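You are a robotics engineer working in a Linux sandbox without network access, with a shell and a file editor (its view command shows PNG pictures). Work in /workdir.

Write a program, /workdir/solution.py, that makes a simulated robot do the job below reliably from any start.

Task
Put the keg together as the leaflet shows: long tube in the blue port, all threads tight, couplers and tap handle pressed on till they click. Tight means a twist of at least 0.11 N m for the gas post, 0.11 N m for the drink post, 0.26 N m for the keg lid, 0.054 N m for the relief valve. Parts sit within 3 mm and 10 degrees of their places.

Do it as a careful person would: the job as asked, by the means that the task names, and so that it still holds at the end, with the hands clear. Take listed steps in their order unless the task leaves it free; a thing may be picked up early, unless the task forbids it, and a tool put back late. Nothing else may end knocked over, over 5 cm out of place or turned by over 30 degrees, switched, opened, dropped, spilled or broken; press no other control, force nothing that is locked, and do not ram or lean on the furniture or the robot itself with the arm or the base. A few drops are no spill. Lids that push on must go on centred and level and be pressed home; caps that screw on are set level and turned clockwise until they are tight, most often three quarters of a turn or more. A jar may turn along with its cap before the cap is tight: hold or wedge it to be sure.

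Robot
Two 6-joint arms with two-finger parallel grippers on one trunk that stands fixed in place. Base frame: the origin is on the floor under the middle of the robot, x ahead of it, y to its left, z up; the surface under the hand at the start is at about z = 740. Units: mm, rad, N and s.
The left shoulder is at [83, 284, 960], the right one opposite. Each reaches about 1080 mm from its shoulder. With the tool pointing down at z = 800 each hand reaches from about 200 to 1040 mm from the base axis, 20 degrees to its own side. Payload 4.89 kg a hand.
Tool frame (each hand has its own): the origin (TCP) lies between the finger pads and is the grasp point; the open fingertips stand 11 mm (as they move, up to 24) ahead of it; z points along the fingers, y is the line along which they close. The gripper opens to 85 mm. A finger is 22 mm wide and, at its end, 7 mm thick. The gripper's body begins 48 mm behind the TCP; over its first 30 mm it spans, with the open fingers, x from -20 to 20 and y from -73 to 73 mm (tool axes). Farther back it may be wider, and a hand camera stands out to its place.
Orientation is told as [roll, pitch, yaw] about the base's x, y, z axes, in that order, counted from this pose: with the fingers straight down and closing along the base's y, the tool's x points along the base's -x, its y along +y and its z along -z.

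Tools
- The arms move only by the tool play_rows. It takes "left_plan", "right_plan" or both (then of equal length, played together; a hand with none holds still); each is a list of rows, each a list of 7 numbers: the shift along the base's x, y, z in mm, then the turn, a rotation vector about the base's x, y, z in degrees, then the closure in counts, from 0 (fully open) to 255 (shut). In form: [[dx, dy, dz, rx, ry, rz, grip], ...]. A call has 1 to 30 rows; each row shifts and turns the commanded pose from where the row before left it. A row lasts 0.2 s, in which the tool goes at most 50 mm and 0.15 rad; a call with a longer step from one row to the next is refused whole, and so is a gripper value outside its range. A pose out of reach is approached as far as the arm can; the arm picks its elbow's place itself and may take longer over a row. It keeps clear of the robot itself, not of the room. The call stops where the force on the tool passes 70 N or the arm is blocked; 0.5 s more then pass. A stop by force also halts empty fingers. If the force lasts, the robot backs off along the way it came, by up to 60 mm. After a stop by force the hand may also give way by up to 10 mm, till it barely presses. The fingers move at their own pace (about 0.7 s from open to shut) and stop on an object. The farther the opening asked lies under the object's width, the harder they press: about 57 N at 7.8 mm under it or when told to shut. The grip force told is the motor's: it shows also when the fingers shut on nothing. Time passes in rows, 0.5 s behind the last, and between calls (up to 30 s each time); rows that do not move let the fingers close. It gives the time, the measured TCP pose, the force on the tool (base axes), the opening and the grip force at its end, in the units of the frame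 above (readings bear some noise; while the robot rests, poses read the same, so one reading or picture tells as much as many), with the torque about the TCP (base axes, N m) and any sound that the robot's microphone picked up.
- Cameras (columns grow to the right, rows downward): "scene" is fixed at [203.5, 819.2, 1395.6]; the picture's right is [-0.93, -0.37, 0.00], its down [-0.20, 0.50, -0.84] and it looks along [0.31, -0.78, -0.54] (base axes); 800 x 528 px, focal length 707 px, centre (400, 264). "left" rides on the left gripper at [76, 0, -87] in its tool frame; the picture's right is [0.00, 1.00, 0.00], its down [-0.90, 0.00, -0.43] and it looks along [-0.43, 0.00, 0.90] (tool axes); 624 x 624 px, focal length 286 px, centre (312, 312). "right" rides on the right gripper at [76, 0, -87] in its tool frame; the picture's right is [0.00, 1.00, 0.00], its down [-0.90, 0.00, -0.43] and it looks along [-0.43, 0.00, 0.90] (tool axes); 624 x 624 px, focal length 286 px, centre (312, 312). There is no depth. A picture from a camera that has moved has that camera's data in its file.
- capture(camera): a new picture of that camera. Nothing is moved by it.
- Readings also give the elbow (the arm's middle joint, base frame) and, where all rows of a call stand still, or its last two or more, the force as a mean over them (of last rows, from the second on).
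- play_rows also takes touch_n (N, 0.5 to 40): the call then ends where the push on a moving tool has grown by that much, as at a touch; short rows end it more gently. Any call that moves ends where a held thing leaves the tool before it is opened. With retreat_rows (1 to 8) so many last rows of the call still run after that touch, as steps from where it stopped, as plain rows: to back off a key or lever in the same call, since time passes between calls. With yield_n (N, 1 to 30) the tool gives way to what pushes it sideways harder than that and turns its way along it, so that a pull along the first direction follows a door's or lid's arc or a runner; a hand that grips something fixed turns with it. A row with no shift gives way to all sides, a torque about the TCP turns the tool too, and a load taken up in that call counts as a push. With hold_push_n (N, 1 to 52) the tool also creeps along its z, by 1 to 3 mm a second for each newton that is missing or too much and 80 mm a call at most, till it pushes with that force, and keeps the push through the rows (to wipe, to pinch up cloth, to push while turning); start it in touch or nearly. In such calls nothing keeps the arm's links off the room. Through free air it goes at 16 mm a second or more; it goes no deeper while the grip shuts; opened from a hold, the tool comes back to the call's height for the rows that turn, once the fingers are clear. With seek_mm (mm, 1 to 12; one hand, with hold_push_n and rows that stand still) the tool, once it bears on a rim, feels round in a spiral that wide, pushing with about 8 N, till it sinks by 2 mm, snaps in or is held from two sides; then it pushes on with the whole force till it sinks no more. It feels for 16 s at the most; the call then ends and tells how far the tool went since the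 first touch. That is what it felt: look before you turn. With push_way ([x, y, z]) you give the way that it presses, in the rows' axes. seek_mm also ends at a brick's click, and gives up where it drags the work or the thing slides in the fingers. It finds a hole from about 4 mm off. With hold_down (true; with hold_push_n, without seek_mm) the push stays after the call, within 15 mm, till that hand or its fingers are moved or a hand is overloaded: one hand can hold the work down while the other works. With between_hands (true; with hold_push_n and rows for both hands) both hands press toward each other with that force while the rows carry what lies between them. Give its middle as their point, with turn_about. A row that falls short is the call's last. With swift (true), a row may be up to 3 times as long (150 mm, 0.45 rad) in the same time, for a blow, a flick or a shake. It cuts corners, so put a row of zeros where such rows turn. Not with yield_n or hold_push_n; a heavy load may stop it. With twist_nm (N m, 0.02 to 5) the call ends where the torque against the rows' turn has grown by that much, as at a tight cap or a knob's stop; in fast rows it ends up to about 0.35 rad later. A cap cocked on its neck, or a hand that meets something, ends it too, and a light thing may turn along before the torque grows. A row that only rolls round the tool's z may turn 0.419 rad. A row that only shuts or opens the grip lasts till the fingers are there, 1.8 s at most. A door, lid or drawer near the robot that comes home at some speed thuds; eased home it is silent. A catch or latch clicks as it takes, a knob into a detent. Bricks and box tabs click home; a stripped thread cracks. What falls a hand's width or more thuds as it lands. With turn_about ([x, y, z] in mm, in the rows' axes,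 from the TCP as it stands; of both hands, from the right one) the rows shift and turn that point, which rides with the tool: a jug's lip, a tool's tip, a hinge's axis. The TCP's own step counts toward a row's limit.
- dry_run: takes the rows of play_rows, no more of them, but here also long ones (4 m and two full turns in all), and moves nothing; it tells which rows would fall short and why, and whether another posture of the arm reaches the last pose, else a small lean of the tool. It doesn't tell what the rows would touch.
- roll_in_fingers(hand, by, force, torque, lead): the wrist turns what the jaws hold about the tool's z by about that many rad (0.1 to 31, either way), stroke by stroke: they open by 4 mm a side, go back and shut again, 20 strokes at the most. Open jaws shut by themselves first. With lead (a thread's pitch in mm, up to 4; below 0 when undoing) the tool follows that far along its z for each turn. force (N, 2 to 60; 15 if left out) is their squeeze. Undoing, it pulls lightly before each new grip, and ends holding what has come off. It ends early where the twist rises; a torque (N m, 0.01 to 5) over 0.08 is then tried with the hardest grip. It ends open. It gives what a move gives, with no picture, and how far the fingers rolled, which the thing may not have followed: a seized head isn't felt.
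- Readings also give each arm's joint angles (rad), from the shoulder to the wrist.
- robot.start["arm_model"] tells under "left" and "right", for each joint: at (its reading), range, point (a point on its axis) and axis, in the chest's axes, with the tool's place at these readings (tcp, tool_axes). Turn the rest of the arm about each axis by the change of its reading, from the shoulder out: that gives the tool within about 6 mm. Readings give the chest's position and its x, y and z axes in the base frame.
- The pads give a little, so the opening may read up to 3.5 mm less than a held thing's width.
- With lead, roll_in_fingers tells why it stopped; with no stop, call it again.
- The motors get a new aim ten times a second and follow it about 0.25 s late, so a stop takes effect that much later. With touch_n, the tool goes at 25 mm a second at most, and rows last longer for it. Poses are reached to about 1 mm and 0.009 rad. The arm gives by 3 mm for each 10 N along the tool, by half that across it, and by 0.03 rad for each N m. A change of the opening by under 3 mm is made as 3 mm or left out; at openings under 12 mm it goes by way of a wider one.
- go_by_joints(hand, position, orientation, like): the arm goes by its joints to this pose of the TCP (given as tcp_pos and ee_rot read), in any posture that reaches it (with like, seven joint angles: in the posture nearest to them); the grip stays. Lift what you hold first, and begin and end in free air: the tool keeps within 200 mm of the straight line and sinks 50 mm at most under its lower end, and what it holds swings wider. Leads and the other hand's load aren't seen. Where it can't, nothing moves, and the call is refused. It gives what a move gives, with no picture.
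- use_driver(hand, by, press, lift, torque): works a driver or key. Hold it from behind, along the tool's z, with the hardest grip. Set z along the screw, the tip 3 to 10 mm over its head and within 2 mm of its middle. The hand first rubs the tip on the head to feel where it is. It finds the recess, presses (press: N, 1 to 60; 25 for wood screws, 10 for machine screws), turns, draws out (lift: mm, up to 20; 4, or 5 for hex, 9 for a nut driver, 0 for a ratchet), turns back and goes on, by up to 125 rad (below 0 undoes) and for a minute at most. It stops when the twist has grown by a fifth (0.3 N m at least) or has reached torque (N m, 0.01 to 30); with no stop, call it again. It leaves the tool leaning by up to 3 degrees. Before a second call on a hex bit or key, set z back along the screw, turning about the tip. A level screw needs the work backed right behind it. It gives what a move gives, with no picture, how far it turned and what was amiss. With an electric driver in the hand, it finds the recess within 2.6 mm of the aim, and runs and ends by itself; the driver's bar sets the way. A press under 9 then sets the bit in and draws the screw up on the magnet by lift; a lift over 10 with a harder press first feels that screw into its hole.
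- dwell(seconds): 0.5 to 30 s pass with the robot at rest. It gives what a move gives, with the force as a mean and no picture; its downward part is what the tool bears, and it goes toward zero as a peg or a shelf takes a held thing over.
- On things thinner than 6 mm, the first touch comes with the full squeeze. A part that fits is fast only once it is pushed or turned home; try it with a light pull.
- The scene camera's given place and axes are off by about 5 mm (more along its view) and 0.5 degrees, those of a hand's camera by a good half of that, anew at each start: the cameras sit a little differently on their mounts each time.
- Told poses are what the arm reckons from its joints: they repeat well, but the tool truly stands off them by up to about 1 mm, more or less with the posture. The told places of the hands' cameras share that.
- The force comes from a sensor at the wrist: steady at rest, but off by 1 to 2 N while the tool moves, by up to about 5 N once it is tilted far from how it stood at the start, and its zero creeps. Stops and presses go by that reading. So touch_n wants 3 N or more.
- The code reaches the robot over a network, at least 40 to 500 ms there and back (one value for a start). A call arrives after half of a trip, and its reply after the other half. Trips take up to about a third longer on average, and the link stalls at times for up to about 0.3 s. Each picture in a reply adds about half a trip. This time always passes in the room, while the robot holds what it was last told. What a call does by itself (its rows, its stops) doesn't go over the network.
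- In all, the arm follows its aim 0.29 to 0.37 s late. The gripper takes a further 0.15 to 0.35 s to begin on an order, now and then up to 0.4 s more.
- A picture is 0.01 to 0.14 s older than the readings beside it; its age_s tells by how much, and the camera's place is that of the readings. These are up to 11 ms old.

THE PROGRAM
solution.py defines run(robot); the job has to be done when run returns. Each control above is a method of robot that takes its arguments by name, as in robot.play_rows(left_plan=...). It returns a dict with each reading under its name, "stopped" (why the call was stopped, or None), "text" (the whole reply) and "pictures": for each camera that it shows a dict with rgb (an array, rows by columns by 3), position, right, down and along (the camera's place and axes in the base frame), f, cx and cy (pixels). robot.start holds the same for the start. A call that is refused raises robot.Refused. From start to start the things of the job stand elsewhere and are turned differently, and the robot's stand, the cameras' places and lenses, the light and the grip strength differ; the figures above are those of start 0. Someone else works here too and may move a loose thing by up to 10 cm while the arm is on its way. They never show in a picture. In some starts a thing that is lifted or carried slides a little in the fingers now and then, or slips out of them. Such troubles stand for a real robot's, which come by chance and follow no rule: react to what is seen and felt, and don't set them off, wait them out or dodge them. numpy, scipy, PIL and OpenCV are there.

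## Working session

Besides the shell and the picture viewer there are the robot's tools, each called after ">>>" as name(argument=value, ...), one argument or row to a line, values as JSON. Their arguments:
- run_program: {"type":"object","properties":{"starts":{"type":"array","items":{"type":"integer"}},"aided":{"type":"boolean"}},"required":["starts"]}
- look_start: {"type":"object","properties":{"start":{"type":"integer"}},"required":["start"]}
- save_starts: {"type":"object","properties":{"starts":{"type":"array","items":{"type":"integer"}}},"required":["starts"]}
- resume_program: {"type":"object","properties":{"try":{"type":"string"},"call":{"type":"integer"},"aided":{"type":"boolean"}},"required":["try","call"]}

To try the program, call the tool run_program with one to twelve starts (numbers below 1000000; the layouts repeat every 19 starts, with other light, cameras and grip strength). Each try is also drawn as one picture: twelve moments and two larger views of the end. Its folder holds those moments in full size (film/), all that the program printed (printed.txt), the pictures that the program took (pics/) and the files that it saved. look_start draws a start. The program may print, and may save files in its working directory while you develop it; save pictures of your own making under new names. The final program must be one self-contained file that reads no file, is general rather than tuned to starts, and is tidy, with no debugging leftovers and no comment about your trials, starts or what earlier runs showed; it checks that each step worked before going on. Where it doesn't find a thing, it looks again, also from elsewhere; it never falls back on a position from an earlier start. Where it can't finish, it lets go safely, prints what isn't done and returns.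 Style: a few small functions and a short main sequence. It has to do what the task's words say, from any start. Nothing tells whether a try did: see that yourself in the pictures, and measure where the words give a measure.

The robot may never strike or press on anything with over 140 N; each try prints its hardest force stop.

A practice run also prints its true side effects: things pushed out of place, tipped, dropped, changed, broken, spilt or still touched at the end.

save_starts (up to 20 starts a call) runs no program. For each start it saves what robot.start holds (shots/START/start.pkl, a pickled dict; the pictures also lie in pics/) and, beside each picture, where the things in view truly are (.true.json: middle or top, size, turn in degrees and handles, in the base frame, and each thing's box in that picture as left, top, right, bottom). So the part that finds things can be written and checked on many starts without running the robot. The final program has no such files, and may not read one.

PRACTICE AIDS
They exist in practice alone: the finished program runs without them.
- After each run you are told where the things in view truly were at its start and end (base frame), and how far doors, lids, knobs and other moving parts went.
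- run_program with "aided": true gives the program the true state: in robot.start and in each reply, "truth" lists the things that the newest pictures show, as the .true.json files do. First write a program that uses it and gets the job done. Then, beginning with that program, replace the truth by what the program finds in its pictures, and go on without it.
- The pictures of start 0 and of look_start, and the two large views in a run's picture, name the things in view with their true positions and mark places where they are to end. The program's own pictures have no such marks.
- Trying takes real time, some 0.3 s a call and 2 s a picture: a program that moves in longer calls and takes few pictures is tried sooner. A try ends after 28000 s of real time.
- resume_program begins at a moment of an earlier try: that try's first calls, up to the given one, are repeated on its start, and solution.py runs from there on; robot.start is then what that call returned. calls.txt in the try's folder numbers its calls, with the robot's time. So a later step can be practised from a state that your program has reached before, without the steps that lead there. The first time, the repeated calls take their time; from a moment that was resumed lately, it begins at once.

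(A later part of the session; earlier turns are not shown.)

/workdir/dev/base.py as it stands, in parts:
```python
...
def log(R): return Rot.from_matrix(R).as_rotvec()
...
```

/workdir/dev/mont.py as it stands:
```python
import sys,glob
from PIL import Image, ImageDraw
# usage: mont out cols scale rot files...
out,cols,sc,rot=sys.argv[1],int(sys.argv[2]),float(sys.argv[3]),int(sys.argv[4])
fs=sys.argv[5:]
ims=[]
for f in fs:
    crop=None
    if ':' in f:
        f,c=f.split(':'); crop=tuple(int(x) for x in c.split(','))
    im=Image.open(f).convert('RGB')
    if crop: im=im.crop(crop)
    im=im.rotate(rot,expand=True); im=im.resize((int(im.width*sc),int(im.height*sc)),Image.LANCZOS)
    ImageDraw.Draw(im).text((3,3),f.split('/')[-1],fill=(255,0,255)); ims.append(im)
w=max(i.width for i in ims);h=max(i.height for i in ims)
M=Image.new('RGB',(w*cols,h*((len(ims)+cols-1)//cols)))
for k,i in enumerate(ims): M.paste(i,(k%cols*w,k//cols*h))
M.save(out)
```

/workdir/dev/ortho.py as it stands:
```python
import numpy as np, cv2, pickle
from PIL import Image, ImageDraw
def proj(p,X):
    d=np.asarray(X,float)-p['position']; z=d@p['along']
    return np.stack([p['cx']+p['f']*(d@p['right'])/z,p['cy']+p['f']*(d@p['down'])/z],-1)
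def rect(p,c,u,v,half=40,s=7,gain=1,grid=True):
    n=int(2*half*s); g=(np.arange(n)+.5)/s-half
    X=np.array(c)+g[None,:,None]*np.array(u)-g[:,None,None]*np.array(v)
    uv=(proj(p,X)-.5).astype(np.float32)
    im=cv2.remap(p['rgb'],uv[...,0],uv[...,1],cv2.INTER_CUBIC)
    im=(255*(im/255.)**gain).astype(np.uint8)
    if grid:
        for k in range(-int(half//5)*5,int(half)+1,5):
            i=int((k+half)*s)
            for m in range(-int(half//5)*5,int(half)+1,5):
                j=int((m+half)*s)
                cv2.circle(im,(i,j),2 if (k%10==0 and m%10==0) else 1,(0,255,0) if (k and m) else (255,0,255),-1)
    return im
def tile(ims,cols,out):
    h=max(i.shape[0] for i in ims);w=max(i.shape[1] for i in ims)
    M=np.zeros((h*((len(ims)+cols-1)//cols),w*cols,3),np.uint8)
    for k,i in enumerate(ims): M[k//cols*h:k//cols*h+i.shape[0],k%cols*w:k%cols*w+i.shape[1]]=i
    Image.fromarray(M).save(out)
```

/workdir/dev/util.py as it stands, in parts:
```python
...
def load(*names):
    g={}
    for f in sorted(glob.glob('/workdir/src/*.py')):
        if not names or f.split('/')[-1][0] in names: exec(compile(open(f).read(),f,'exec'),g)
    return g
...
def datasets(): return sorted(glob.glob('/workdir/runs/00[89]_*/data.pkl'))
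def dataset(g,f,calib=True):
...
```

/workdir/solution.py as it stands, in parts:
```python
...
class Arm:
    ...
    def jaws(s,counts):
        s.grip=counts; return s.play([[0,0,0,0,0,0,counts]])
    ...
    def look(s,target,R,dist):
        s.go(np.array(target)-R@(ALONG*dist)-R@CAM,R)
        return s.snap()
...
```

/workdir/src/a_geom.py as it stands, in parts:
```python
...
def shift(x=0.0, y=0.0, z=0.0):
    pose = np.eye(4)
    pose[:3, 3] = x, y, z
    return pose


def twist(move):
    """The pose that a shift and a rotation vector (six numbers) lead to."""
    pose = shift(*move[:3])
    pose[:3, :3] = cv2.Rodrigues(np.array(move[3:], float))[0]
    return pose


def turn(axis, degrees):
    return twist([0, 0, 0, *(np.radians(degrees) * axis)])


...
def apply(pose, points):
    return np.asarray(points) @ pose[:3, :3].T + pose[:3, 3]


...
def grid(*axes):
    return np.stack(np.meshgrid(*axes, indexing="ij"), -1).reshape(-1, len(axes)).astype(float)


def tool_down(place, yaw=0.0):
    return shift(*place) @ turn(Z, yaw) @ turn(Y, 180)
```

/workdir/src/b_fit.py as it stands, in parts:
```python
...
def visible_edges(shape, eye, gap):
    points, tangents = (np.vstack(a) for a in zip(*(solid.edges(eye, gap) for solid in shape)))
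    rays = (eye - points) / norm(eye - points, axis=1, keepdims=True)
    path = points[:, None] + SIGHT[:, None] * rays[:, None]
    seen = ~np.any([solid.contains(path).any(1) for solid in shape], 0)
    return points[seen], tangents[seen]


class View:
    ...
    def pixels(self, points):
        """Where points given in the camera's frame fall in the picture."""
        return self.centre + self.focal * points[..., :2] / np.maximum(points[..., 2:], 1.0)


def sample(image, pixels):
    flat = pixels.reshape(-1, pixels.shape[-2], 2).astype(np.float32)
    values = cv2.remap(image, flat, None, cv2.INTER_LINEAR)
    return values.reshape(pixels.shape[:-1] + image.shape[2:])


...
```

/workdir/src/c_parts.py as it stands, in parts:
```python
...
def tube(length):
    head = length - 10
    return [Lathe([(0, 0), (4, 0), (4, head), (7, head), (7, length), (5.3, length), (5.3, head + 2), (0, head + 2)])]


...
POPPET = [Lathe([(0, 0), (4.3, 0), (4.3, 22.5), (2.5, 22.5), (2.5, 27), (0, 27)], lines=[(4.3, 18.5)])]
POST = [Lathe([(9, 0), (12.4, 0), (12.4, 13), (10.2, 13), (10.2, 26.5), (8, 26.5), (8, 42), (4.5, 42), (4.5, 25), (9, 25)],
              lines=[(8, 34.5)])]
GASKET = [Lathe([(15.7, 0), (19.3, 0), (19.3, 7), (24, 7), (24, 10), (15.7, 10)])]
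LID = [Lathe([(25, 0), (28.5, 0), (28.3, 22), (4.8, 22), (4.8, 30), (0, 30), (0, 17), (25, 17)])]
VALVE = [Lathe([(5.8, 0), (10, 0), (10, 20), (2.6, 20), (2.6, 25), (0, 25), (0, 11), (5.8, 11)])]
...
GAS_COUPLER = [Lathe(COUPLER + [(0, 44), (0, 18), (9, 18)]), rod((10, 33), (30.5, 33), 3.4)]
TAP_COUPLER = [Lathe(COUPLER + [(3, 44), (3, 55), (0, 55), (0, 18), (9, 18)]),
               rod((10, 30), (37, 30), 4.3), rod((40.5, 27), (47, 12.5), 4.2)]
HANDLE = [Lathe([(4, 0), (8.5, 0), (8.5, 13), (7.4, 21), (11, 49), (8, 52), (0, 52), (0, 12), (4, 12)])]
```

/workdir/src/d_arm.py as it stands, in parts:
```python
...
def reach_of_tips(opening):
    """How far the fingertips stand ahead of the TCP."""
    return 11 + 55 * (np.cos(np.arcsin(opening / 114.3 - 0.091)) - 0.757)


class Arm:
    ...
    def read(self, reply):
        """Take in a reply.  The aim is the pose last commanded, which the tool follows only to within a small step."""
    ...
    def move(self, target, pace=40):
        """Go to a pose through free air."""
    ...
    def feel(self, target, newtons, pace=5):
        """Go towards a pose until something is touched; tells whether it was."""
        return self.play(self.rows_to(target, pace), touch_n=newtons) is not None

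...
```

View /workdir/view/a.png

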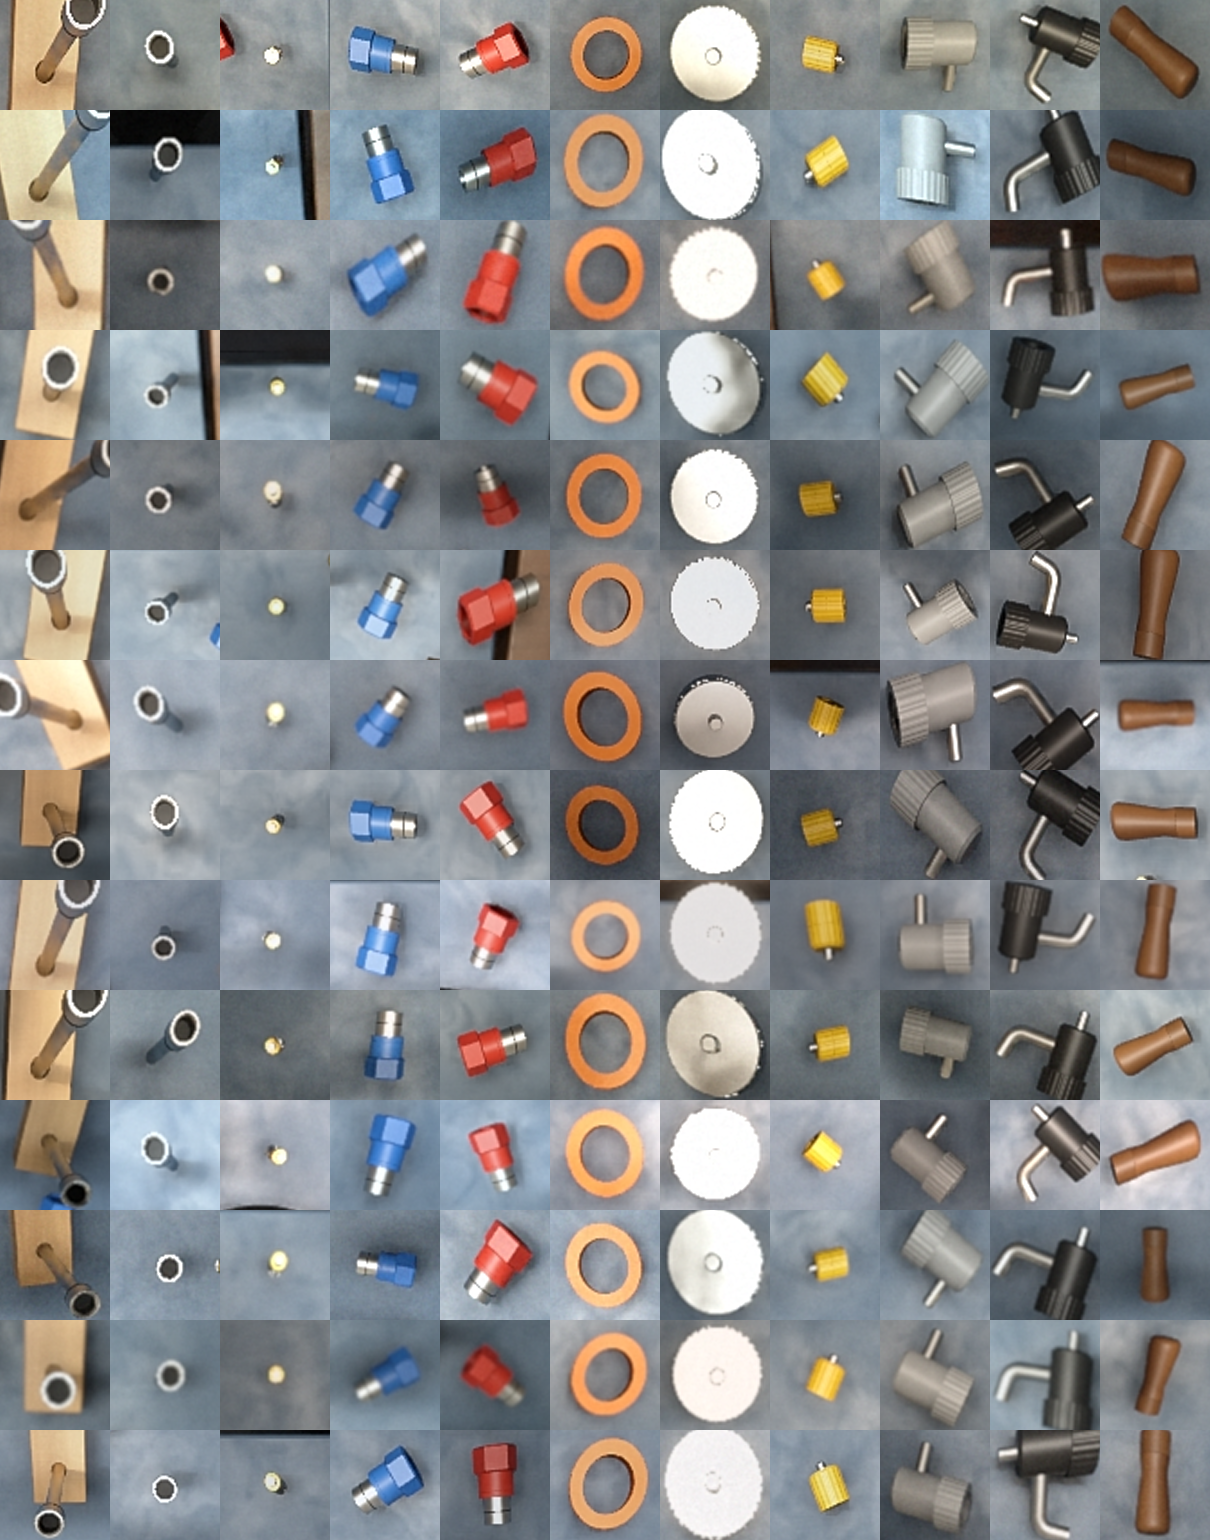

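```bash
cd /workdir && cat > dev/build.sh <<'EOF'
#!/bin/bash
# usage: build.sh letters [tail files...]
cd /workdir; L=$1; shift
cat $(ls src/[$L]_*.py) "$@" > solution.py; python3 -m py_compile solution.py && wc -l solution.py
EOF
chmod +x dev/build.sh
cat > dev/x_common.py <<'EOF'
import pickle
from PIL import Image
np.set_printoptions(precision=2,suppress=True,linewidth=200)
TRUTH={}
def note(r):
    t=r.get('truth')
    if isinstance(t,dict): t=t.get('things',t)
    seen={}
    for x in t or []: seen.setdefault(x['name'],[]).append(x)
    for n,l in seen.items():
        if n=='sprung poppet' and len(l)==1 and n in TRUTH:
            old=TRUTH[n]; TRUTH[n]=l+[o for o in old if norm(np.subtract(o['centre'],l[0]['centre']))>15][:1]
        else: TRUTH[n]=l
class Spy:
    def __init__(s,r): s.r=r; s.start=r.start; s.Refused=r.Refused; s.n=0; note(r.start)
    def __getattr__(s,k):
        def f(**a):
            r=getattr(s.r,k)(**a); s.n+=1; note(r); return r
        return f
def show(a,tag=''):
    r=a.reply
    extra=[l for l in r['text'].split('\n') if not l.startswith(('left_','right_','t:','chest','left joints','right joints','truth'))]
    print('#%d'%a.robot.n,tag,a.name[0],'t',r['t'],'p',a.pose[:3,3],'F',a.force,'M',np.round(r[a.name+'_moment'],3),'w',a.width,'gf',r[a.name+'_grasp_force'],*[e[:400] for e in extra])
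NP=[0]
def overlay(view,shape,pose,tag,half=80,s=3,gain=.7):
    pose=inv(view.camera)@pose
    pts,t=visible_edges(shape,inv(pose)[:3,3],3.5*np.linalg.norm(pose[:3,3])/view.focal)
    uv=view.pixels(apply(pose,pts)); c=(uv.min(0)+uv.max(0))/2
    M=np.array([[s,0,half*s-c[0]*s],[0,s,half*s-c[1]*s]],float)
    im=cv2.warpAffine(view.rgb,M,(2*half*s,2*half*s),flags=cv2.INTER_CUBIC)
    im=(255*(im/255.)**gain).astype(np.uint8)
    ok=sample(view.usable,uv[None])[0]>0
    for p,k in zip(uv,ok): cv2.circle(im,tuple(np.round((p-c+half)*s).astype(int)),1,(0,255,0) if k else (255,0,255),-1)
    NP[0]+=1; Image.fromarray(im).save('o%03d_%s.jpg'%(NP[0],tag.replace(' ','_')),quality=88)
WIDE=(12,10,8,6,4,3,2,1.5,1.5)
def up(P,d): return shift(0,0,d)@P
def travel(a,target,z=1040):
    z=max(z,target[2,3])
    if a.pose[2,3]<z-1: a.move(up(a.pose,z-a.pose[2,3]))
    a.move(up(target,z-target[2,3])); a.move(target)
def calibrate(a):
    k=TRUTH['small keg'][0]; K=shift(*k['centre'][:2],740)@turn(Z,k['yaw']); V=[]
    for yaw,z in ((0,1000),(0,935),(-90,935),(90,935),(-170,935)):
        T=tool_down([K[0,3],K[1,3],z],a.side*yaw)
        travel(a,T) if not V else a.move(T); V.append(a.look())
    place=lambda x,v: inv(v.camera@twist(x[:6]))@K@twist([x[6],x[7],0,0,0,x[8]])
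    x,s=fit(KEG,V,place,[3,3,3,.006,.006,.006,5,5,.05],spans=WIDE); print('calib',a.name,x,s)
    a.mount=twist(x[:6]); a.keg=K@twist([x[6],x[7],0,0,0,x[8]])
def refine(shape,P,views,spread,spans=WIDE,tag=None):
    pl=lambda x: shift(*x[:3])@P@twist([0,0,0,*x[3:]])
    x,s=fit(shape,views,lambda x,v: inv(v.camera)@pl(x),spread,spans=spans)
    if tag: overlay(views[-1],shape,pl(x),tag); print('  fit',tag,x[:3],np.degrees(x[3:]),round(s,2))
    return pl(x),s
def held(a,shape,G,tag):
    v=a.look()
    x,s=fit(shape,[v],lambda x,v: inv(v.camera)@a.pose@twist([x[0],0,x[1],0,x[2],0])@G,[1,1,.02],spans=(4,3,2,1.5,1.5))
    print('  held',tag,x[:2],np.degrees(x[2]).round(1),round(s,2)); overlay(v,shape,a.pose@twist([x[0],0,x[1],0,x[2],0])@G,'held_'+tag)
def park(a): travel(a,tool_down([450,400*a.side,1040]))
def pick_upright(a,name,shape,length,tips,width,squeeze,idx=0,yaw=0,dy=0):
    t=TRUTH[name][idx]; P=shift(*t['centre'][:2],t['foot_top_z'][0]); P0=P.copy()
    T=lambda P: tool_down([*P[:2,3],P[2,3]+tips+reach_of_tips(width)],yaw)@shift(0,dy,0)
    a.jaws(width+14)
    travel(a,up(T(P),length-tips+70)); V=[a.look()]
    a.move(up(T(P),length-tips+8)); V.append(a.look())
    P,s=refine(shape,P,V,[4,4,.3,.001,.001,.001],spans=(6,4,3,2,1.5,1.5),tag=name)
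    a.move(up(T(P),length-tips+8)); a.move(T(P),pace=10); a.jaws(width-squeeze); show(a,'grip '+name)
    G=inv(a.pose)@P; G[1,3]=-dy; print('  G',G[:3,3])
    a.move(up(a.pose,40),pace=20); show(a,'lifted'); held(a,shape,G,name)
    return G
def seat_pose(a,G,x,z,yaw=0):
    T=tool_down([0,0,0],yaw); T[:3,3]=apply(a.keg,[x,0,z])-T[:3,:3]@G[:3,3]; return T
def status(a,name,idx=None):
    for t in TRUTH[name]: print('  truth',name,apply(inv(a.keg),t['centre']),t['foot_top_z'],'tilt',t['tilt'],'yaw',t['yaw'])
EOF
cat > dev/x1.py <<'EOF'
def run(robot):
    robot=Spy(robot); L,R=Arm(robot,'left'),Arm(robot,'right')
    park(L); park(R)
    for a in (L,R): calibrate(a); park(a)
    def arm_for(name,idx=0): return L if TRUTH[name][idx]['centre'][1]>L.keg[1,3] else R
    def insert(name,shape,length,tips,width,x,mouth,seat,idx=0,squeeze=3,dy=0):
        a=arm_for(name,idx); G=pick_upright(a,name,shape,length,tips,width,squeeze,idx,dy=dy)
        travel(a,seat_pose(a,G,x,mouth+6),1060); held(a,shape,G,name)
        hit=a.feel(seat_pose(a,G,x,seat-3),5); show(a,'down'); print('  foot',apply(inv(a.keg),(a.pose@G)[:3,3]),'want',seat)
        a.look(); a.jaws(width+10); a.move(up(a.pose,40)); a.look(); status(a,name); park(a)
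    insert('long dip tube',tube(139),139,131,14,BLUE,141,12)
    insert('short gas tube',tube(57),57,49,14,RED,141,94)
    P=list(TRUTH['sprung poppet'])
    for p,x in zip(P,(BLUE,RED)):
        TRUTH['sprung poppet']=[p]; insert('sprung poppet',POPPET,27,13,8.6,x,151,143)
    insert('neck gasket',GASKET,10,6.5,48,0,147,140,squeeze=1.5)
    name='keg lid'; a=arm_for(name); G=pick_upright(a,name,LID,30,10,57,5)
    travel(a,seat_pose(a,G,0,156)); held(a,LID,G,name)
    a.feel(seat_pose(a,G,0,125),5); show(a,'down'); print('  foot',apply(inv(a.keg),(a.pose@G)[:3,3])); a.look(); status(a,name)
    for i in range(2):
        a.read(robot.roll_in_fingers(hand=a.name,by=12,force=25,torque=.4,lead=3)); show(a,'roll'); a.look(); status(a,name); status(a,'small keg')
    a.jaws(75); a.move(up(a.pose,60)); a.look(); park(a)
EOF
dev/build.sh a-d dev/x_common.py dev/x1.py
```

```text
454 solution.py
```

>>> run_program(
  starts=[0],
  aided=true,
)

```text
start 0: the program ran to its end; ended at 382 s after 200 calls; force stops 0; side effects: none; picture: runs/010_start0/film.png
truly, at the start (base frame, mm): small keg middle [465.0, -10.0, 813.0], turned -91.0 degrees; short gas tube middle [553.0, -145.0, 769.0], turned -102.0 degrees; sprung poppet middle [289.0, 254.0, 753.0], turned 114.0 degrees; long dip tube middle [533.0, 144.0, 813.0], turned -90.0 degrees; sprung poppet middle [496.0, 195.0, 753.0], turned -81.0 degrees; neck gasket middle [631.0, 125.0, 745.0], turned 166.0 degrees; gas post middle [284.0, 204.0, 751.0], turned -68.0 degrees; gas coupler middle [605.0, -243.0, 753.0], turned 17.0 degrees; drink post middle [614.0, 227.0, 751.0], turned 78.0 degrees; tap coupler middle [321.0, -13.0, 750.0], turned -40.0 degrees; keg lid middle [615.0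, -141.0, 755.0], turned 115.0 degrees; relief valve middle [621.0, 27.0, 750.0], turned 78.0 degrees; tap handle middle [368.0, -185.0, 750.0], turned 147.0 degrees; end panel middle [500.0, -336.0, 844.0], turned -90.0 degrees; end panel middle [500.0, -372.0, 844.0], turned -90.0 degrees; short divider middle [378.0, -336.0, 771.0], turned -90.0 degrees
truly, at the end (base frame, mm): small keg middle [465.0, -11.0, 813.0], turned -100.0 degrees; short gas tube middle [475.0, 50.0, 863.0], turned -113.0 degrees; sprung poppet middle [455.0, -72.0, 897.0], turned 105.0 degrees; long dip tube middle [455.0, -72.0, 822.0], turned -99.0 degrees; sprung poppet middle [475.0, 50.0, 897.0], turned -89.0 degrees; neck gasket middle [631.0, 124.0, 745.0], turned 165.0 degrees; gas post middle [284.0, 204.0, 751.0], turned -68.0 degrees; gas coupler middle [605.0, -243.0, 753.0], turned 17.0 degrees; drink post middle [614.0, 227.0, 751.0], turned 78.0 degrees; tap coupler middle [321.0, -13.0, 750.0], turned -40.0 degrees; keg lid middle [465.0, -11.0, 889.0], turned 108.0 degrees; relief valve middle [621.0, 27.0, 750.0], turned 78.0 degrees; tap handle middle [368.0, -185.0, 750.0], turned 147.0 degrees; end panel middle [500.0, -372.0, 844.0], turned -90.0 degrees; end panel middle [500.0, -336.0, 844.0], turned -90.0 degrees; side slat middle [440.0, -408.0, 771.0], turned 0.0 degrees
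[466.7  51.4 920.7] F [ 0.4 -1.   1.3] M [0.14 0.06 0.01] w 9.2 gf 38.6 stopped in row 4 (left hand): the force on the tool changed by as much as was asked; the commanded pose now lies on the row's line, as far along as the tool got
  foot [-61.92   0.2  143.01] want 143
  truth sprung poppet [ 62.52  -0.28 157.  ] [883.0, 910.0] tilt 0 yaw 114.0
  truth sprung poppet [-61.5   -0.69 157.  ] [883.0, 910.0] tilt 0 yaw -81.0
  fit neck gasket [-0.31  0.03 -0.12] [-0. -0.  0.] 0.6
#157 grip neck gasket l t 234.2 p [630.5 124.4 767.7] F [ 0.5 -0.5  0.5] M [0.07 0.07 0.01] w 46.4 gf 0.0
  G [-0.19  0.   27.82]
#158 lifted l t 235.6 p [630.  124.4 807.8] F [-0.4 -0.5  0.3] M [ 0.07 -0.06  0.  ] w 46.4 gf 0.0
  held neck gasket [ 0.05 -0.06] 0.0 0.18
  held neck gasket [ 0.01 -0.3 ] -0.4 0.19
#165 down l t 245.2 p [465.4 -11.  907.4] F [-0.2 -0.3  2. ] M [0.04 0.   0.01] w 46.4 gf 0.6 stopped in row 4 (left hand): the force on the tool changed by as much as was asked; the commanded pose now lies on the row's line, as far along as the tool got
  foot [  0.5    0.1  139.58] want 140
  truth neck gasket [-137.69  162.86    5.  ] [740.0, 750.0] tilt 0 yaw 165.0
  fit keg lid [-0.    0.45 -0.3 ] [0.   0.01 0.  ] 0.38
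#183 grip keg lid r t 268.6 p [ 614.9 -140.4  769.1] F [ 0.2 -0.4  0.5] M [ 0.06  0.01 -0.01] w 56.8 gf 28.1
  G [-0.04  0.   29.4 ]
#184 lifted r t 269.9 p [ 614.5 -140.5  809.1] F [ 0.  -0.2 -1.2] M [ 0.02  0.02 -0.01] w 56.8 gf 28.2
  held keg lid [-0.33  0.78] 0.6 0.29
  held keg lid [ 0.19 -0.25] -0.2 0.29
#190 down r t 277.7 p [465.6 -10.9 912.2] F [ 0.  -0.5  0.6] M [ 0.01 -0.03  0.  ] w 56.8 gf 28.2 stopped in row 5 (right hand): the force on the tool changed by as much as was asked; the commanded pose now lies on the row's line, as far along as the tool got
  foot [  0.88   0.77 142.8 ]
  truth keg lid [ -0.01   0.08 158.  ] [883.0, 913.0] tilt 0 yaw 115.0
#192 roll r t 333.2 p [465.5 -10.6 907.1] F [ 0.1 -0.5  0.1] M [ 0.06  0.02 -0.01] w 71.2 gf 0.0 fingers rolled: 12.008 strokes: 6
  truth keg lid [ -0.01   0.08 152.  ] [877.0, 907.0] tilt 0 yaw 148.0
  truth small keg [-0.01  0.08 73.  ] [740.0, 887.0] tilt 0 yaw -91.0
#194 roll r t 374.4 p [464.6 -10.6 904.4] F [ 0.  -0.5  0.2] M [0.05 0.01 0.  ] w 71.2 gf 0.1 fingers rolled: 6.632 strokes: 5 stopped: the twist at the wrist rose to the torque asked for
  truth keg lid [  0.99   0.1  149.  ] [874.0, 904.0] tilt 0 yaw 108.0
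  truth small keg [ 0.99  0.1  73.  ] [740.0, 887.0] tilt 0 yaw -100.0
```

```bash
cd /workdir && cut -c1-260 runs/010_start0/printed.txt | head -40; python3 dev/mont.py view/a.png 6 0.6 0 runs/010_start0/o*.jpg
```

```text
calib left [ 0.81  1.46 -2.26 -0.   -0.   -0.    0.49  0.51 -0.  ] 0.5538981598282405
calib right [-2.79 -0.68 -0.46 -0.01  0.    0.    0.01 -0.08 -0.  ] 0.5137661529376275
  fit long dip tube [-0.8  -0.29 -0.04] [-0.  0. -0.] 0.49
#49 grip long dip tube l t 91.1 p [532.6 143.6 899.6] F [ 0.6 -0.3  0.8] M [ 0.03  0.07 -0.02] w 14.5 gf 16.4
  G [  0.4    0.   155.64]
#50 lifted l t 92.6 p [532.4 143.7 940. ] F [ 0.2 -0.4 -0.2] M [ 0.04  0.04 -0.01] w 14.5 gf 16.3
  held long dip tube [-0.13  0.15] -0.2 0.52
  held long dip tube [-0.28  0.19] -0.3 0.58
#56 down l t 104.6 p [464.9 -72.6 908.3] F [-0.4 -0.7  1.1] M [0.13 0.   0.  ] w 14.5 gf 16.6 stopped in row 28 (left hand): the force on the tool changed by as much as was asked; the commanded pose now lies on the row's line, as far along as the tool got
  foot [61.8   0.2  12.66] want 12
  truth long dip tube [62.5   0.72 82.  ] [753.0, 892.0] tilt 0 yaw -91.0
  fit short gas tube [-0.27  0.53  0.07] [ 0. -0.  0.] 0.46
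#74 grip short gas tube r t 127.1 p [ 552.6 -144.4  813.2] F [-0.4 -1.   0.6] M [ 0.16 -0.03  0.01] w 13.9 gf 16.8
  G [ 0.02  0.   73.13]
#75 lifted r t 128.4 p [ 552.3 -144.7  853.5] F [-0.2 -0.6 -0.8] M [ 0.09 -0.02 -0.01] w 13.9 gf 16.5
  held short gas tube [ 0.01 -0.1 ] -0.1 0.31
  held short gas tube [0.3  0.13] -0.1 0.45
#83 down r t 140.1 p [466.3  51.7 908. ] F [ 0.1 -0.6  0.5] M [0.04 0.02 0.  ] w 13.9 gf 16.3 stopped in row 12 (right hand): the force on the tool changed by as much as was asked; the commanded pose now lies on the row's line, as far along as the tool got
  foot [-61.42  -0.1   94.87] want 94
  truth short gas tube [-62.04   0.75 123.  ] [835.0, 892.0] tilt 0 yaw -105.0
  fit sprung poppet [ 0.19 -0.19  0.03] [-0.  0. -0.] 0.5
#101 grip sprung poppet l t 162.2 p [289.8 254.1 777.4] F [ 0.7 -1.2  0.7] M [0.16 0.08 0.01] w 9.2 gf 16.6
  G [ 0.5   0.   37.38]
#102 lifted l t 163.6 p [289.7 254.1 817.6] F [ 0.1 -0.7  0.1] M [ 0.09  0.   -0.02] w 9.2 gf 15.9
  held sprung poppet [-0.24 -0.19] -0.1 0.52
  held sprung poppet [-0.02 -0.06] 0.1 0.47
#111 down l t 176.1 p [464.9 -72.7 920.2] F [ 0.7 -0.8  0.7] M [0.09 0.05 0.  ] w 9.2 gf 16.7 stopped in row 4 (left hand): the force on the tool changed by as much as was asked; the commanded pose now lies on the row's line, as far along as the tool got
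  foot [ 62.21   0.11 142.82] want 143
  truth sprung poppet [ 62.52  -0.28 157.  ] [883.0, 910.0] tilt 0 yaw 114.0
  truth sprung poppet [-206.06   26.5    13.  ] [740.0, 767.0] tilt 0 yaw -81.0
  fit sprung poppet [ 0.1  -0.19  0.  ] [ 0. -0.  0.] 0.52
#131 grip sprung poppet l t 201.0 p [495.9 194.5 777.7] F [ 0.8 -1.3  0.6] M [0.16 0.11 0.01] w 9.2 gf 39.1
  G [-0.27  0.   37.69]
#132 lifted l t 202.5 p [495.9 194.5 817.6] F [ 0.  -0.6  0.2] M [ 0.09 -0.01  0.  ] w 9.2 gf 38.7
  held sprung poppet [-0.11  0.05] -0.5 0.48
  held sprung poppet [-0.35 -0.12] -0.6 0.5
#138 down l t 210.6 p [466.7  51.4 920.7] F [ 0.4 -1.   1.3] M [0.14 0.06 0.01] w 9.2 gf 38.6 stopped in row 4 (left hand): the force on the tool changed by as much as was asked; the commanded pose now lies on the row's line, as far along as the tool got
  foot [-61.92   0.2  143.01] want 143
  truth sprung poppet [ 62.52  -0.28 157.  ] [883.0, 910.0] tilt 0 yaw 114.0
  truth sprung poppet [-61.5   -0.69 157.  ] [883.0, 910.0] tilt 0 yaw -81.0
```

View /workdir/view/a.png

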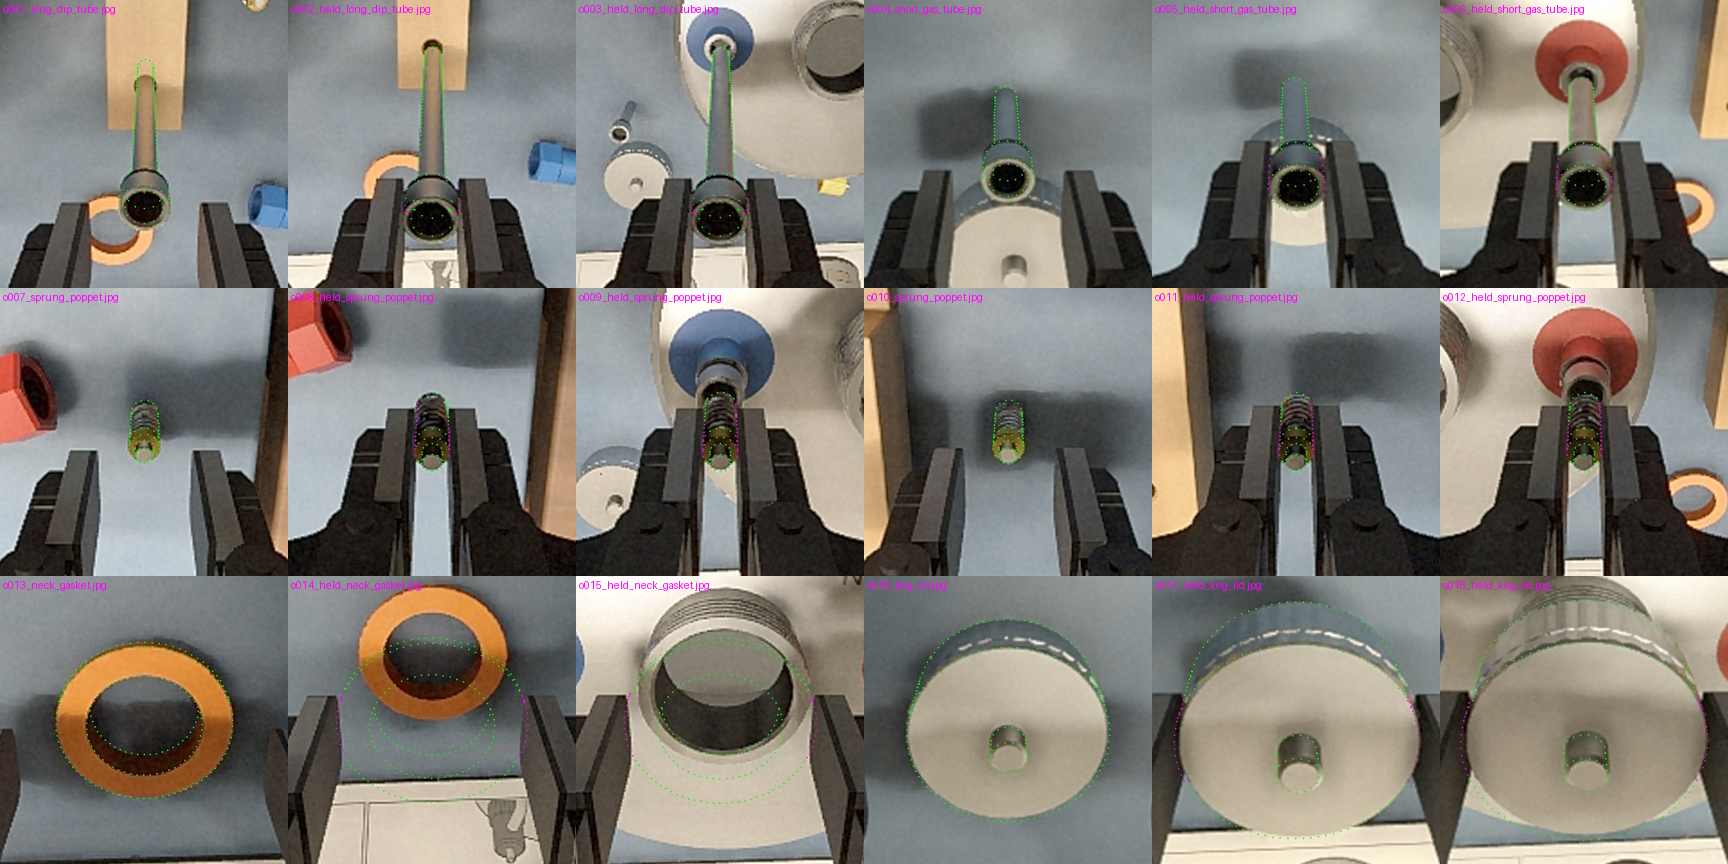

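```bash
cd /workdir && cat > dev/t8.py <<'EOF'
from util import *
g=load('a','b','c','d'); globals().update(g)
def matcol(v,K):
    pts=np.c_[grid(np.arange(220,720,8),np.arange(-300,300,8)),np.full(63*75,740)]
    pts=pts[norm(pts[:,:2]-K[:2],axis=1)>110]
    uv=v.pixels(apply(inv(v.camera),pts))[None]; ok=sample(v.usable,uv)[0]>0
    c=np.log(sample(v.image,uv)[0][ok]+8)
    b=c[:,2]-c[:,0]; return np.median(c[b>np.percentile(b,60)],0),ok.sum()
S={}
for f in datasets():
    V,T=dataset(g,f); K=np.array([t for t in T if t['name']=='small keg'][0]['centre'])
    row=[]
    for v in V:
        if v.tag=='keg': continue
        m,n=matcol(v,K)
        if v.tag=='survey': row.append((m[0]-m[1],m[2]-m[1],np.exp(m[1])))
        for t in T:
            c=np.array(t['centre']); nm=t['name']
            if nm=='neck gasket': c=c+[20,0,5]
            elif nm=='keg lid': c=c+[15,0,7]
            elif nm=='sprung poppet': c=c+[0,0,10]
            elif 'tube' in nm and 'rack' not in nm: c=np.r_[c[:2]+[6.2,0],t['foot_top_z'][1]]
            elif 'post' in nm: c=c-8*np.r_[np.cos(np.radians(t['yaw'])),np.sin(np.radians(t['yaw'])),0]
            elif nm not in('relief valve','gas coupler','tap coupler','tap handle'): continue
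            if norm(c[:2]-v.camera[:2,3])>.4*(v.camera[2,3]-c[2]): continue
            uv=v.pixels(apply(inv(v.camera),c))[None,None]
            if sample(v.usable,uv)[0,0]==0: continue
            q=np.log(sample(v.image,uv)[0,0]+8)-m; S.setdefault(nm,[]).append([q.mean(),q[0]-q[1],q[2]-q[1]])
    row=np.array(row); print(f[-22:-9],'L',row[0::2,0].round(2),row[0::2,1].round(2),'R',row[1::2,0].round(2),row[1::2,1].round(2),row[:,2].min().round(),row[:,2].max().round())
for n,a in S.items(): a=np.array(a); print(n.ljust(16),len(a),*[np.percentile(a[:,i],[10,50,90]) for i in range(3)])
EOF
python3 dev/t8.py
```

```text
ns/008_start0 L [-0.06 -0.08 -0.08 -0.09 -0.09 -0.07] [0.03 0.04 0.04 0.05 0.04 0.04] R [-0.09 -0.1  -0.1  -0.11 -0.09 -0.08] [0.02 0.03 0.02 0.03 0.02 0.01] 130.0 165.0
ns/008_start1 L [-0.2  -0.22 -0.23 -0.22 -0.23 -0.2 ] [0.13 0.14 0.15 0.14 0.15 0.13] R [-0.14 -0.16 -0.16 -0.16 -0.15 -0.13] [0.1  0.11 0.11 0.11 0.1  0.09] 117.0 172.0
ns/008_start2 L [-0.12 -0.11 -0.11 -0.12 -0.11 -0.1 ] [0.09 0.09 0.09 0.09 0.09 0.08] R [-0.08 -0.08 -0.09 -0.09 -0.09 -0.07] [0.07 0.07 0.06 0.07 0.07 0.06] 124.0 179.0
ns/008_start3 L [-0.13 -0.13 -0.13 -0.13 -0.15 -0.15] [0.08 0.08 0.09 0.09 0.09 0.1 ] R [-0.16 -0.16 -0.16 -0.16 -0.16 -0.15] [0.12 0.11 0.11 0.11 0.11 0.1 ] 129.0 196.0
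ns/008_start4 L [-0.09 -0.09 -0.1  -0.09 -0.1  -0.09] [0.08 0.07 0.07 0.07 0.08 0.08] R [-0.12 -0.12 -0.11 -0.11 -0.12 -0.11] [0.09 0.09 0.08 0.08 0.09 0.09] 120.0 174.0
ns/008_start5 L [-0.1  -0.11 -0.11 -0.11 -0.11 -0.1 ] [0.07 0.08 0.08 0.08 0.08 0.07] R [-0.07 -0.08 -0.08 -0.08 -0.08 -0.07] [0.07 0.07 0.07 0.08 0.07 0.06] 135.0 178.0
s/009_start26 L [-0.08 -0.08 -0.09 -0.09 -0.1  -0.1 ] [0.09 0.08 0.09 0.09 0.09 0.1 ] R [-0.08 -0.08 -0.08 -0.08 -0.08 -0.07] [0.1  0.1  0.1  0.1  0.1  0.09] 116.0 179.0
s/009_start27 L [-0.08 -0.1  -0.1  -0.11 -0.11 -0.08] [0.06 0.07 0.08 0.08 0.09 0.07] R [-0.08 -0.11 -0.12 -0.11 -0.1  -0.09] [0.1  0.11 0.11 0.11 0.1  0.09] 106.0 163.0
s/009_start28 L [-0.09 -0.1  -0.1  -0.11 -0.11 -0.1 ] [0.11 0.11 0.12 0.12 0.11 0.11] R [-0.09 -0.1  -0.1  -0.1  -0.09 -0.08] [0.09 0.09 0.09 0.09 0.09 0.08] 132.0 195.0
s/009_start31 L [-0.09 -0.1  -0.12 -0.11 -0.11 -0.1 ] [0.05 0.05 0.07 0.07 0.07 0.06] R [-0.1  -0.11 -0.12 -0.12 -0.11 -0.09] [0.06 0.07 0.07 0.07 0.06 0.05] 129.0 175.0
s/009_start33 L [-0.16 -0.17 -0.17 -0.18 -0.19 -0.17] [0.13 0.13 0.14 0.14 0.15 0.14] R [-0.07 -0.08 -0.08 -0.07 -0.07 -0.06] [0.08 0.1  0.08 0.08 0.08 0.07] 130.0 194.0
s/009_start34 L [-0.12 -0.12 -0.13 -0.13 -0.14 -0.14] [0.09 0.1  0.11 0.11 0.11 0.12] R [-0.14 -0.15 -0.15 -0.14 -0.14 -0.12] [0.11 0.12 0.11 0.11 0.11 0.1 ] 127.0 193.0
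s/009_start35 L [-0.12 -0.14 -0.14 -0.15 -0.15 -0.12] [0.08 0.09 0.09 0.1  0.11 0.08] R [-0.09 -0.09 -0.1  -0.1  -0.09 -0.08] [0.07 0.07 0.08 0.07 0.07 0.07] 129.0 190.0
s/009_start36 L [-0.11 -0.13 -0.14 -0.14 -0.14 -0.12] [0.1  0.12 0.13 0.11 0.12 0.1 ] R [-0.08 -0.1  -0.12 -0.11 -0.11 -0.09] [0.08 0.09 0.1  0.1  0.09 0.08] 125.0 157.0
drink post       56 [-0.26  0.01  0.22] [-0.3  -0.16 -0.06] [0.13 0.21 0.28]
short gas tube   41 [-0.48  0.11  0.39] [0.07 0.12 0.14] [-0.15 -0.1  -0.06]
gas coupler      55 [-0.15  0.06  0.24] [0.13 0.14 0.15] [-0.16 -0.14 -0.13]
keg lid          48 [0.29 0.48 0.64] [0.08 0.12 0.15] [-0.15 -0.1  -0.07]
relief valve     59 [-0.13  0.08  0.32] [0.2  0.27 0.35] [-1.14 -0.87 -0.66]
sprung poppet    108 [0.13 0.39 0.56] [0.09 0.14 0.21] [-0.31 -0.18 -0.12]
tap coupler      55 [-0.43 -0.14  0.24] [0.12 0.15 0.17] [-0.18 -0.14 -0.12]
tap handle       61 [-0.41 -0.2   0.  ] [0.34 0.37 0.43] [-0.42 -0.33 -0.29]
gas post         61 [-0.34 -0.15  0.12] [0.52 0.76 0.99] [-0.27 -0.21 -0.16]
long dip tube    21 [-0.21  0.28  0.48] [0.07 0.12 0.16] [-0.14 -0.09 -0.06]
neck gasket      48 [-0.09  0.09  0.22] [0.36 0.52 0.65] [-0.9  -0.63 -0.45]
```

```bash
cd /workdir && cat >> src/c_parts.py <<'EOF'
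def lying(length, height, droop=0, roll=0):
    """The pose of a part on its side over the spot under its middle; `height` is that of its foot's centre."""
    return shift(-length / 2, 0, height) @ turn(Y, 90 + droop) @ turn(Z, roll)


class Kind:
    """What is known about a part beforehand.

    tint: its redness and blueness against the mat.  mark: the stretch of its axis that has this tint.
    rests: the ways it may stand or lie.  tips, girth: where the fingertips take it from above, and its width there.
    """

    def __init__(self, name, shape, tint, mark, rests, tips, girth):
        self.name, self.shape, self.tint, self.mark, self.rests = name, shape, np.array(tint), mark, rests
        self.tips, self.girth = tips, girth
        self.length = shape[0].outline[:, 1].max()


GREY = 0.13, -0.13
UPRIGHT = np.eye(4)
KINDS = {kind.name: kind for kind in [
    Kind("long dip tube", tube(139), GREY, 139, [shift(z=4)], 131, 14),
    Kind("short gas tube", tube(57), GREY, 57, [UPRIGHT], 49, 14),
    Kind("sprung poppet", POPPET, (0.16, -0.24), 22.5, [UPRIGHT], 13, 8.6),
    Kind("drink post", POST, (-0.18, 0.22), 13, [lying(42, 11.5, 3)], 15, 20.4),
    Kind("gas post", POST, (0.76, -0.21), 13, [lying(42, 11.5, 3)], 15, 20.4),
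    Kind("neck gasket", GASKET, (0.52, -0.63), 10, [UPRIGHT], 5, 47.5),
    Kind("keg lid", LID, GREY, 22, [UPRIGHT], 10, 57),
    Kind("relief valve", VALVE, (0.27, -0.87), 10, [lying(25, 10)], 10, 20),
    Kind("gas coupler", GAS_COUPLER, GREY, 22, [lying(44, 16.4, 4, roll) for roll in (-68, 68)], 20, 25.6),
    Kind("tap coupler", TAP_COUPLER, GREY, 22, [lying(55, 16.4, 4, roll) for roll in (-72, 72)], 20, 25.6),
    Kind("tap handle", HANDLE, (0.37, -0.33), 26, [lying(52, 8.6, -3)], 30, 22)]}
EOF
cat > src/e_find.py <<'EOF'
# ---------------------------------------------------------------- finding things in the pictures

CORNER, SIZE = np.array([140.0, -440.0]), (700, 880)     # the plan of the table, one pixel to the millimetre
WIDE, NARROW = (10, 8, 6, 4, 3, 2, 1.5, 1.5), (4, 3, 2, 1.5, 1.5)


def plan(view, image, level):
    """An image of a view, laid out on the level plane at this height: rows run along x, columns along y."""
    lens = np.array([[view.focal, 0, view.centre[0]], [0, view.focal, view.centre[1]], [0, 0, 1]])
    warp = lens @ (inv(view.camera) @ shift(*CORNER, level))[:3, [1, 0, 3]]
    return cv2.warpPerspective(image, warp, SIZE[::-1], flags=cv2.INTER_LINEAR | cv2.WARP_INVERSE_MAP)


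def tints(view):
    """Each pixel's redness and blueness against those of the mat, which is the bluest large thing in sight."""
    colour = np.log(view.image + 8)
    colour = colour[..., [0, 2]] - colour[..., [1]]
    spots = view.pixels(apply(inv(view.camera), grid(np.arange(220, 720, 8), np.arange(-300, 300, 8), [TABLE])))[None]
    seen = sample(colour, spots)[sample(view.usable, spots) > 0]
    blue = seen @ [-1, 1]
    return colour - np.median(seen[blue >= np.percentile(blue, 65)], 0)


def likeness(tint, wanted):
    """From 1 where a tint is as wanted to 0 where it is far from that."""
    along = tint @ np.float32(wanted / (wanted @ wanted))
    across = tint @ np.float32(wanted[::-1] * [1, -1] / (wanted @ wanted))
    return np.exp(-0.5 * ((along - 1) / 0.45) ** 2 - 0.5 * (across / 0.3) ** 2)


def steepness(view):
    """A weight for each pixel that favours the ones which look straight down."""
    rows, columns = view.usable.shape
    rays = np.c_[(grid(range(rows), range(columns))[:, ::-1] - view.centre) / view.focal, np.ones(rows * columns)]
    rays = rays @ view.camera[:3, :3].T
    slant = (rays[:, 0] ** 2 + rays[:, 1] ** 2) / np.minimum(rays[:, 2], -0.01) ** 2
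    return np.float32(np.exp(-slant / 0.2).reshape(rows, columns) * view.usable)


def mosaic(views, level):
    """What the views agree on at one height: the edges' directions (doubled angles), and the tints."""
    total, weights = np.zeros(SIZE + (4,), np.float32), np.full(SIZE + (1,), 0.02, np.float32)
    for view in views:
        image, weight = plan(view, np.log(view.image + 25), level), plan(view, view.weight, level)[..., None]
        gx, gy = (cv2.Sobel(image, cv2.CV_32F, dx, 1 - dx, scale=1 / 8) for dx in (0, 1))
        xx, xy, yy = (np.einsum("ijk,ijk->ij", a, b) for a, b in ((gx, gx), (gx, gy), (gy, gy)))
        edges = np.dstack([xx - yy, 2 * xy]) / (xx + yy + 0.05 ** 2)[..., None]
        total += weight * np.dstack([edges, plan(view, view.tints, level)])
        weights += weight
    return np.split(total / weights, 2, axis=2)


def stencil(shape, pose, level):
    """A shape's edges near one height as seen from above, in the form that `mosaic` gives."""
    points, tangents = visible_edges(shape, apply(inv(pose), [0, 0, 600]), 0.7)
    points, tangents = apply(pose, points), tangents @ pose[:3, :3].T
    weight = np.exp(-((points[:, 2] - level) / 8) ** 2) * norm(tangents[:, :2], axis=1)
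    angle = 2 * np.arctan2(tangents[:, 0], -tangents[:, 1])
    half = int(np.abs(points[:, :2]).max()) + 5
    kernel = np.zeros((2 * half + 1, 2 * half + 1, 2), np.float32)
    np.add.at(kernel, tuple(np.round(points[:, :2] + half).astype(int).T),
              weight[:, None] * np.c_[np.cos(angle), np.sin(angle)] / weight.sum())
    return cv2.GaussianBlur(kernel, (0, 0), 0.8)


def guesses(kind, views, rests, count):
    """The poses that best suit a part's outline and tint anywhere on the table."""
    found = []
    for rest in rests:
        mark = apply(rest, [0, 0, kind.mark])
        edges, tint = mosaic(views, TABLE + mark[2])
        like = likeness(tint, kind.tint)
        best, best_yaw = np.zeros(SIZE), np.zeros(SIZE)
        for yaw in [0] if abs(rest[2, 2]) > 0.9 else range(0, 360, 12):
            kernel = stencil(kind.shape, turn(Z, yaw) @ shift(*-mark[:2]) @ rest, mark[2])
            score = sum(cv2.filter2D(edges[..., i], -1, kernel[..., i]) for i in (0, 1))
            best, best_yaw = np.maximum(best, score), np.where(score > best, yaw, best_yaw)
        size = int(min(kind.girth, 40)) | 1
        best *= 0.1 + cv2.dilate(cv2.blur(like, (3, 3)), np.ones((size, size)))
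        for at in map(tuple, np.argwhere((best == ndimage.maximum_filter(best, 25)) & (best > 0.02))):
            found.append((best[at], shift(*CORNER + at, TABLE) @ turn(Z, best_yaw[at]) @ shift(*-mark[:2]) @ rest))
    return sorted(found, key=lambda guess: -guess[0])[:count]
EOF
cat > dev/t9.py <<'EOF'
from util import *
g=load('a','b','c','d','e'); globals().update(g)
for f in datasets()[int(sys.argv[1])::2]:
    V,T=dataset(g,f); K=np.array([t for t in T if t['name']=='small keg'][0]['centre'])
    V=[v for v in V if v.tag=='survey']; t0=time.time()
    for v in V:
        v.tints=tints(v)
        a=np.linspace(0,6.28,40); rim=np.vstack([np.c_[K[0]+90*np.cos(a),K[1]+90*np.sin(a),z+0*a] for z in(740,866)])
        cv2.fillConvexPoly(v.usable,cv2.convexHull(np.int32(v.pixels(apply(inv(v.camera),rim)))),0)
        v.weight=steepness(v)
    out=[]
    for n,k in KINDS.items():
        G=guesses(k,V,k.rests,8); cs=[np.array(t['centre']) for t in T if t['name']==n]
        ok=[min(norm(apply(P,[0,0,k.length/2])[:2]-c[:2]) for c in cs)<22 for s,P in G]
        good=[s for (s,P),o in zip(G,ok) if o]; bad=[s for (s,P),o in zip(G,ok) if not o]
        s=(good+[0,0])[len(cs)-1]; b=(bad+[0])[0]
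        out.append('%s%.2f/%.2f'%('!' if s<b else ' ',s,b))
    print(f[-16:-9],*out,'%.0fs'%(time.time()-t0),flush=True)
EOF
export OMP_NUM_THREADS=1 OPENBLAS_NUM_THREADS=1; (python3 dev/t9.py 0 > /tmp/a.txt & python3 dev/t9.py 1 > /tmp/b.txt; wait); cat /tmp/a.txt /tmp/b.txt
```

```text
_start0  0.71/0.47  0.70/0.45 !0.40/0.52  0.29/0.05  0.30/0.16  0.94/0.30  0.76/0.41  0.47/0.24 !0.36/0.50  0.44/0.28  0.54/0.37 21s
_start2  0.83/0.59  0.75/0.40 !0.48/0.53  0.26/0.09  0.29/0.20  0.89/0.31  0.73/0.55  0.50/0.25 !0.35/0.43  0.42/0.28  0.57/0.43 21s
_start4  0.82/0.56  0.82/0.48 !0.00/0.48  0.27/0.04  0.36/0.16  0.97/0.30  0.76/0.32  0.50/0.23 !0.36/0.54  0.49/0.31  0.57/0.40 21s
start26  0.83/0.52  0.77/0.50 !0.45/0.52  0.27/0.04  0.33/0.19  0.98/0.28  0.73/0.45  0.48/0.22 !0.46/0.46  0.39/0.34  0.53/0.40 20s
start28  0.77/0.60  0.82/0.61 !0.00/0.52  0.28/0.05  0.30/0.19  0.83/0.27  0.60/0.43  0.45/0.24 !0.45/0.58  0.50/0.33  0.54/0.43 20s
start33  0.76/0.46  0.78/0.49 !0.00/0.49  0.28/0.12  0.32/0.18  0.78/0.30  0.55/0.37  0.48/0.23 !0.48/0.56  0.51/0.32  0.59/0.40 19s
start35  0.85/0.61  0.83/0.63  0.53/0.51  0.26/0.05  0.31/0.20  0.97/0.27  0.69/0.57  0.56/0.27 !0.40/0.59  0.52/0.29  0.60/0.47 20s
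_start1  0.80/0.51  0.81/0.51  0.48/0.47  0.32/0.06  0.31/0.19  0.93/0.28  0.66/0.48  0.49/0.24 !0.44/0.53  0.48/0.32  0.56/0.44 21s
_start3  0.82/0.46  0.76/0.43 !0.42/0.52  0.24/0.04  0.30/0.19  0.95/0.29  0.67/0.51  0.44/0.25 !0.00/0.54  0.48/0.28  0.56/0.40 21s
_start5  0.77/0.51  0.78/0.60 !0.50/0.52  0.27/0.04  0.26/0.17  0.91/0.26  0.68/0.53  0.50/0.24 !0.40/0.48  0.41/0.28  0.58/0.45 21s
start27  0.85/0.57  0.73/0.45  0.48/0.47  0.30/0.10  0.38/0.17  0.97/0.28  0.66/0.44  0.52/0.31 !0.39/0.56  0.51/0.31  0.47/0.38 20s
start31  0.80/0.52  0.76/0.45 !0.44/0.49  0.29/0.05  0.40/0.17  0.93/0.29  0.73/0.41  0.48/0.27 !0.41/0.48  0.45/0.31  0.48/0.39 20s
start34  0.78/0.59  0.84/0.63 !0.00/0.51  0.24/0.04  0.30/0.16  0.81/0.28  0.74/0.46  0.47/0.22 !0.39/0.53  0.49/0.29  0.54/0.39 20s
start36  0.84/0.61  0.81/0.51  0.55/0.47  0.33/0.06  0.37/0.18  0.94/0.26  0.62/0.31  0.52/0.30 !0.41/0.52  0.48/0.31  0.56/0.41 20s
```

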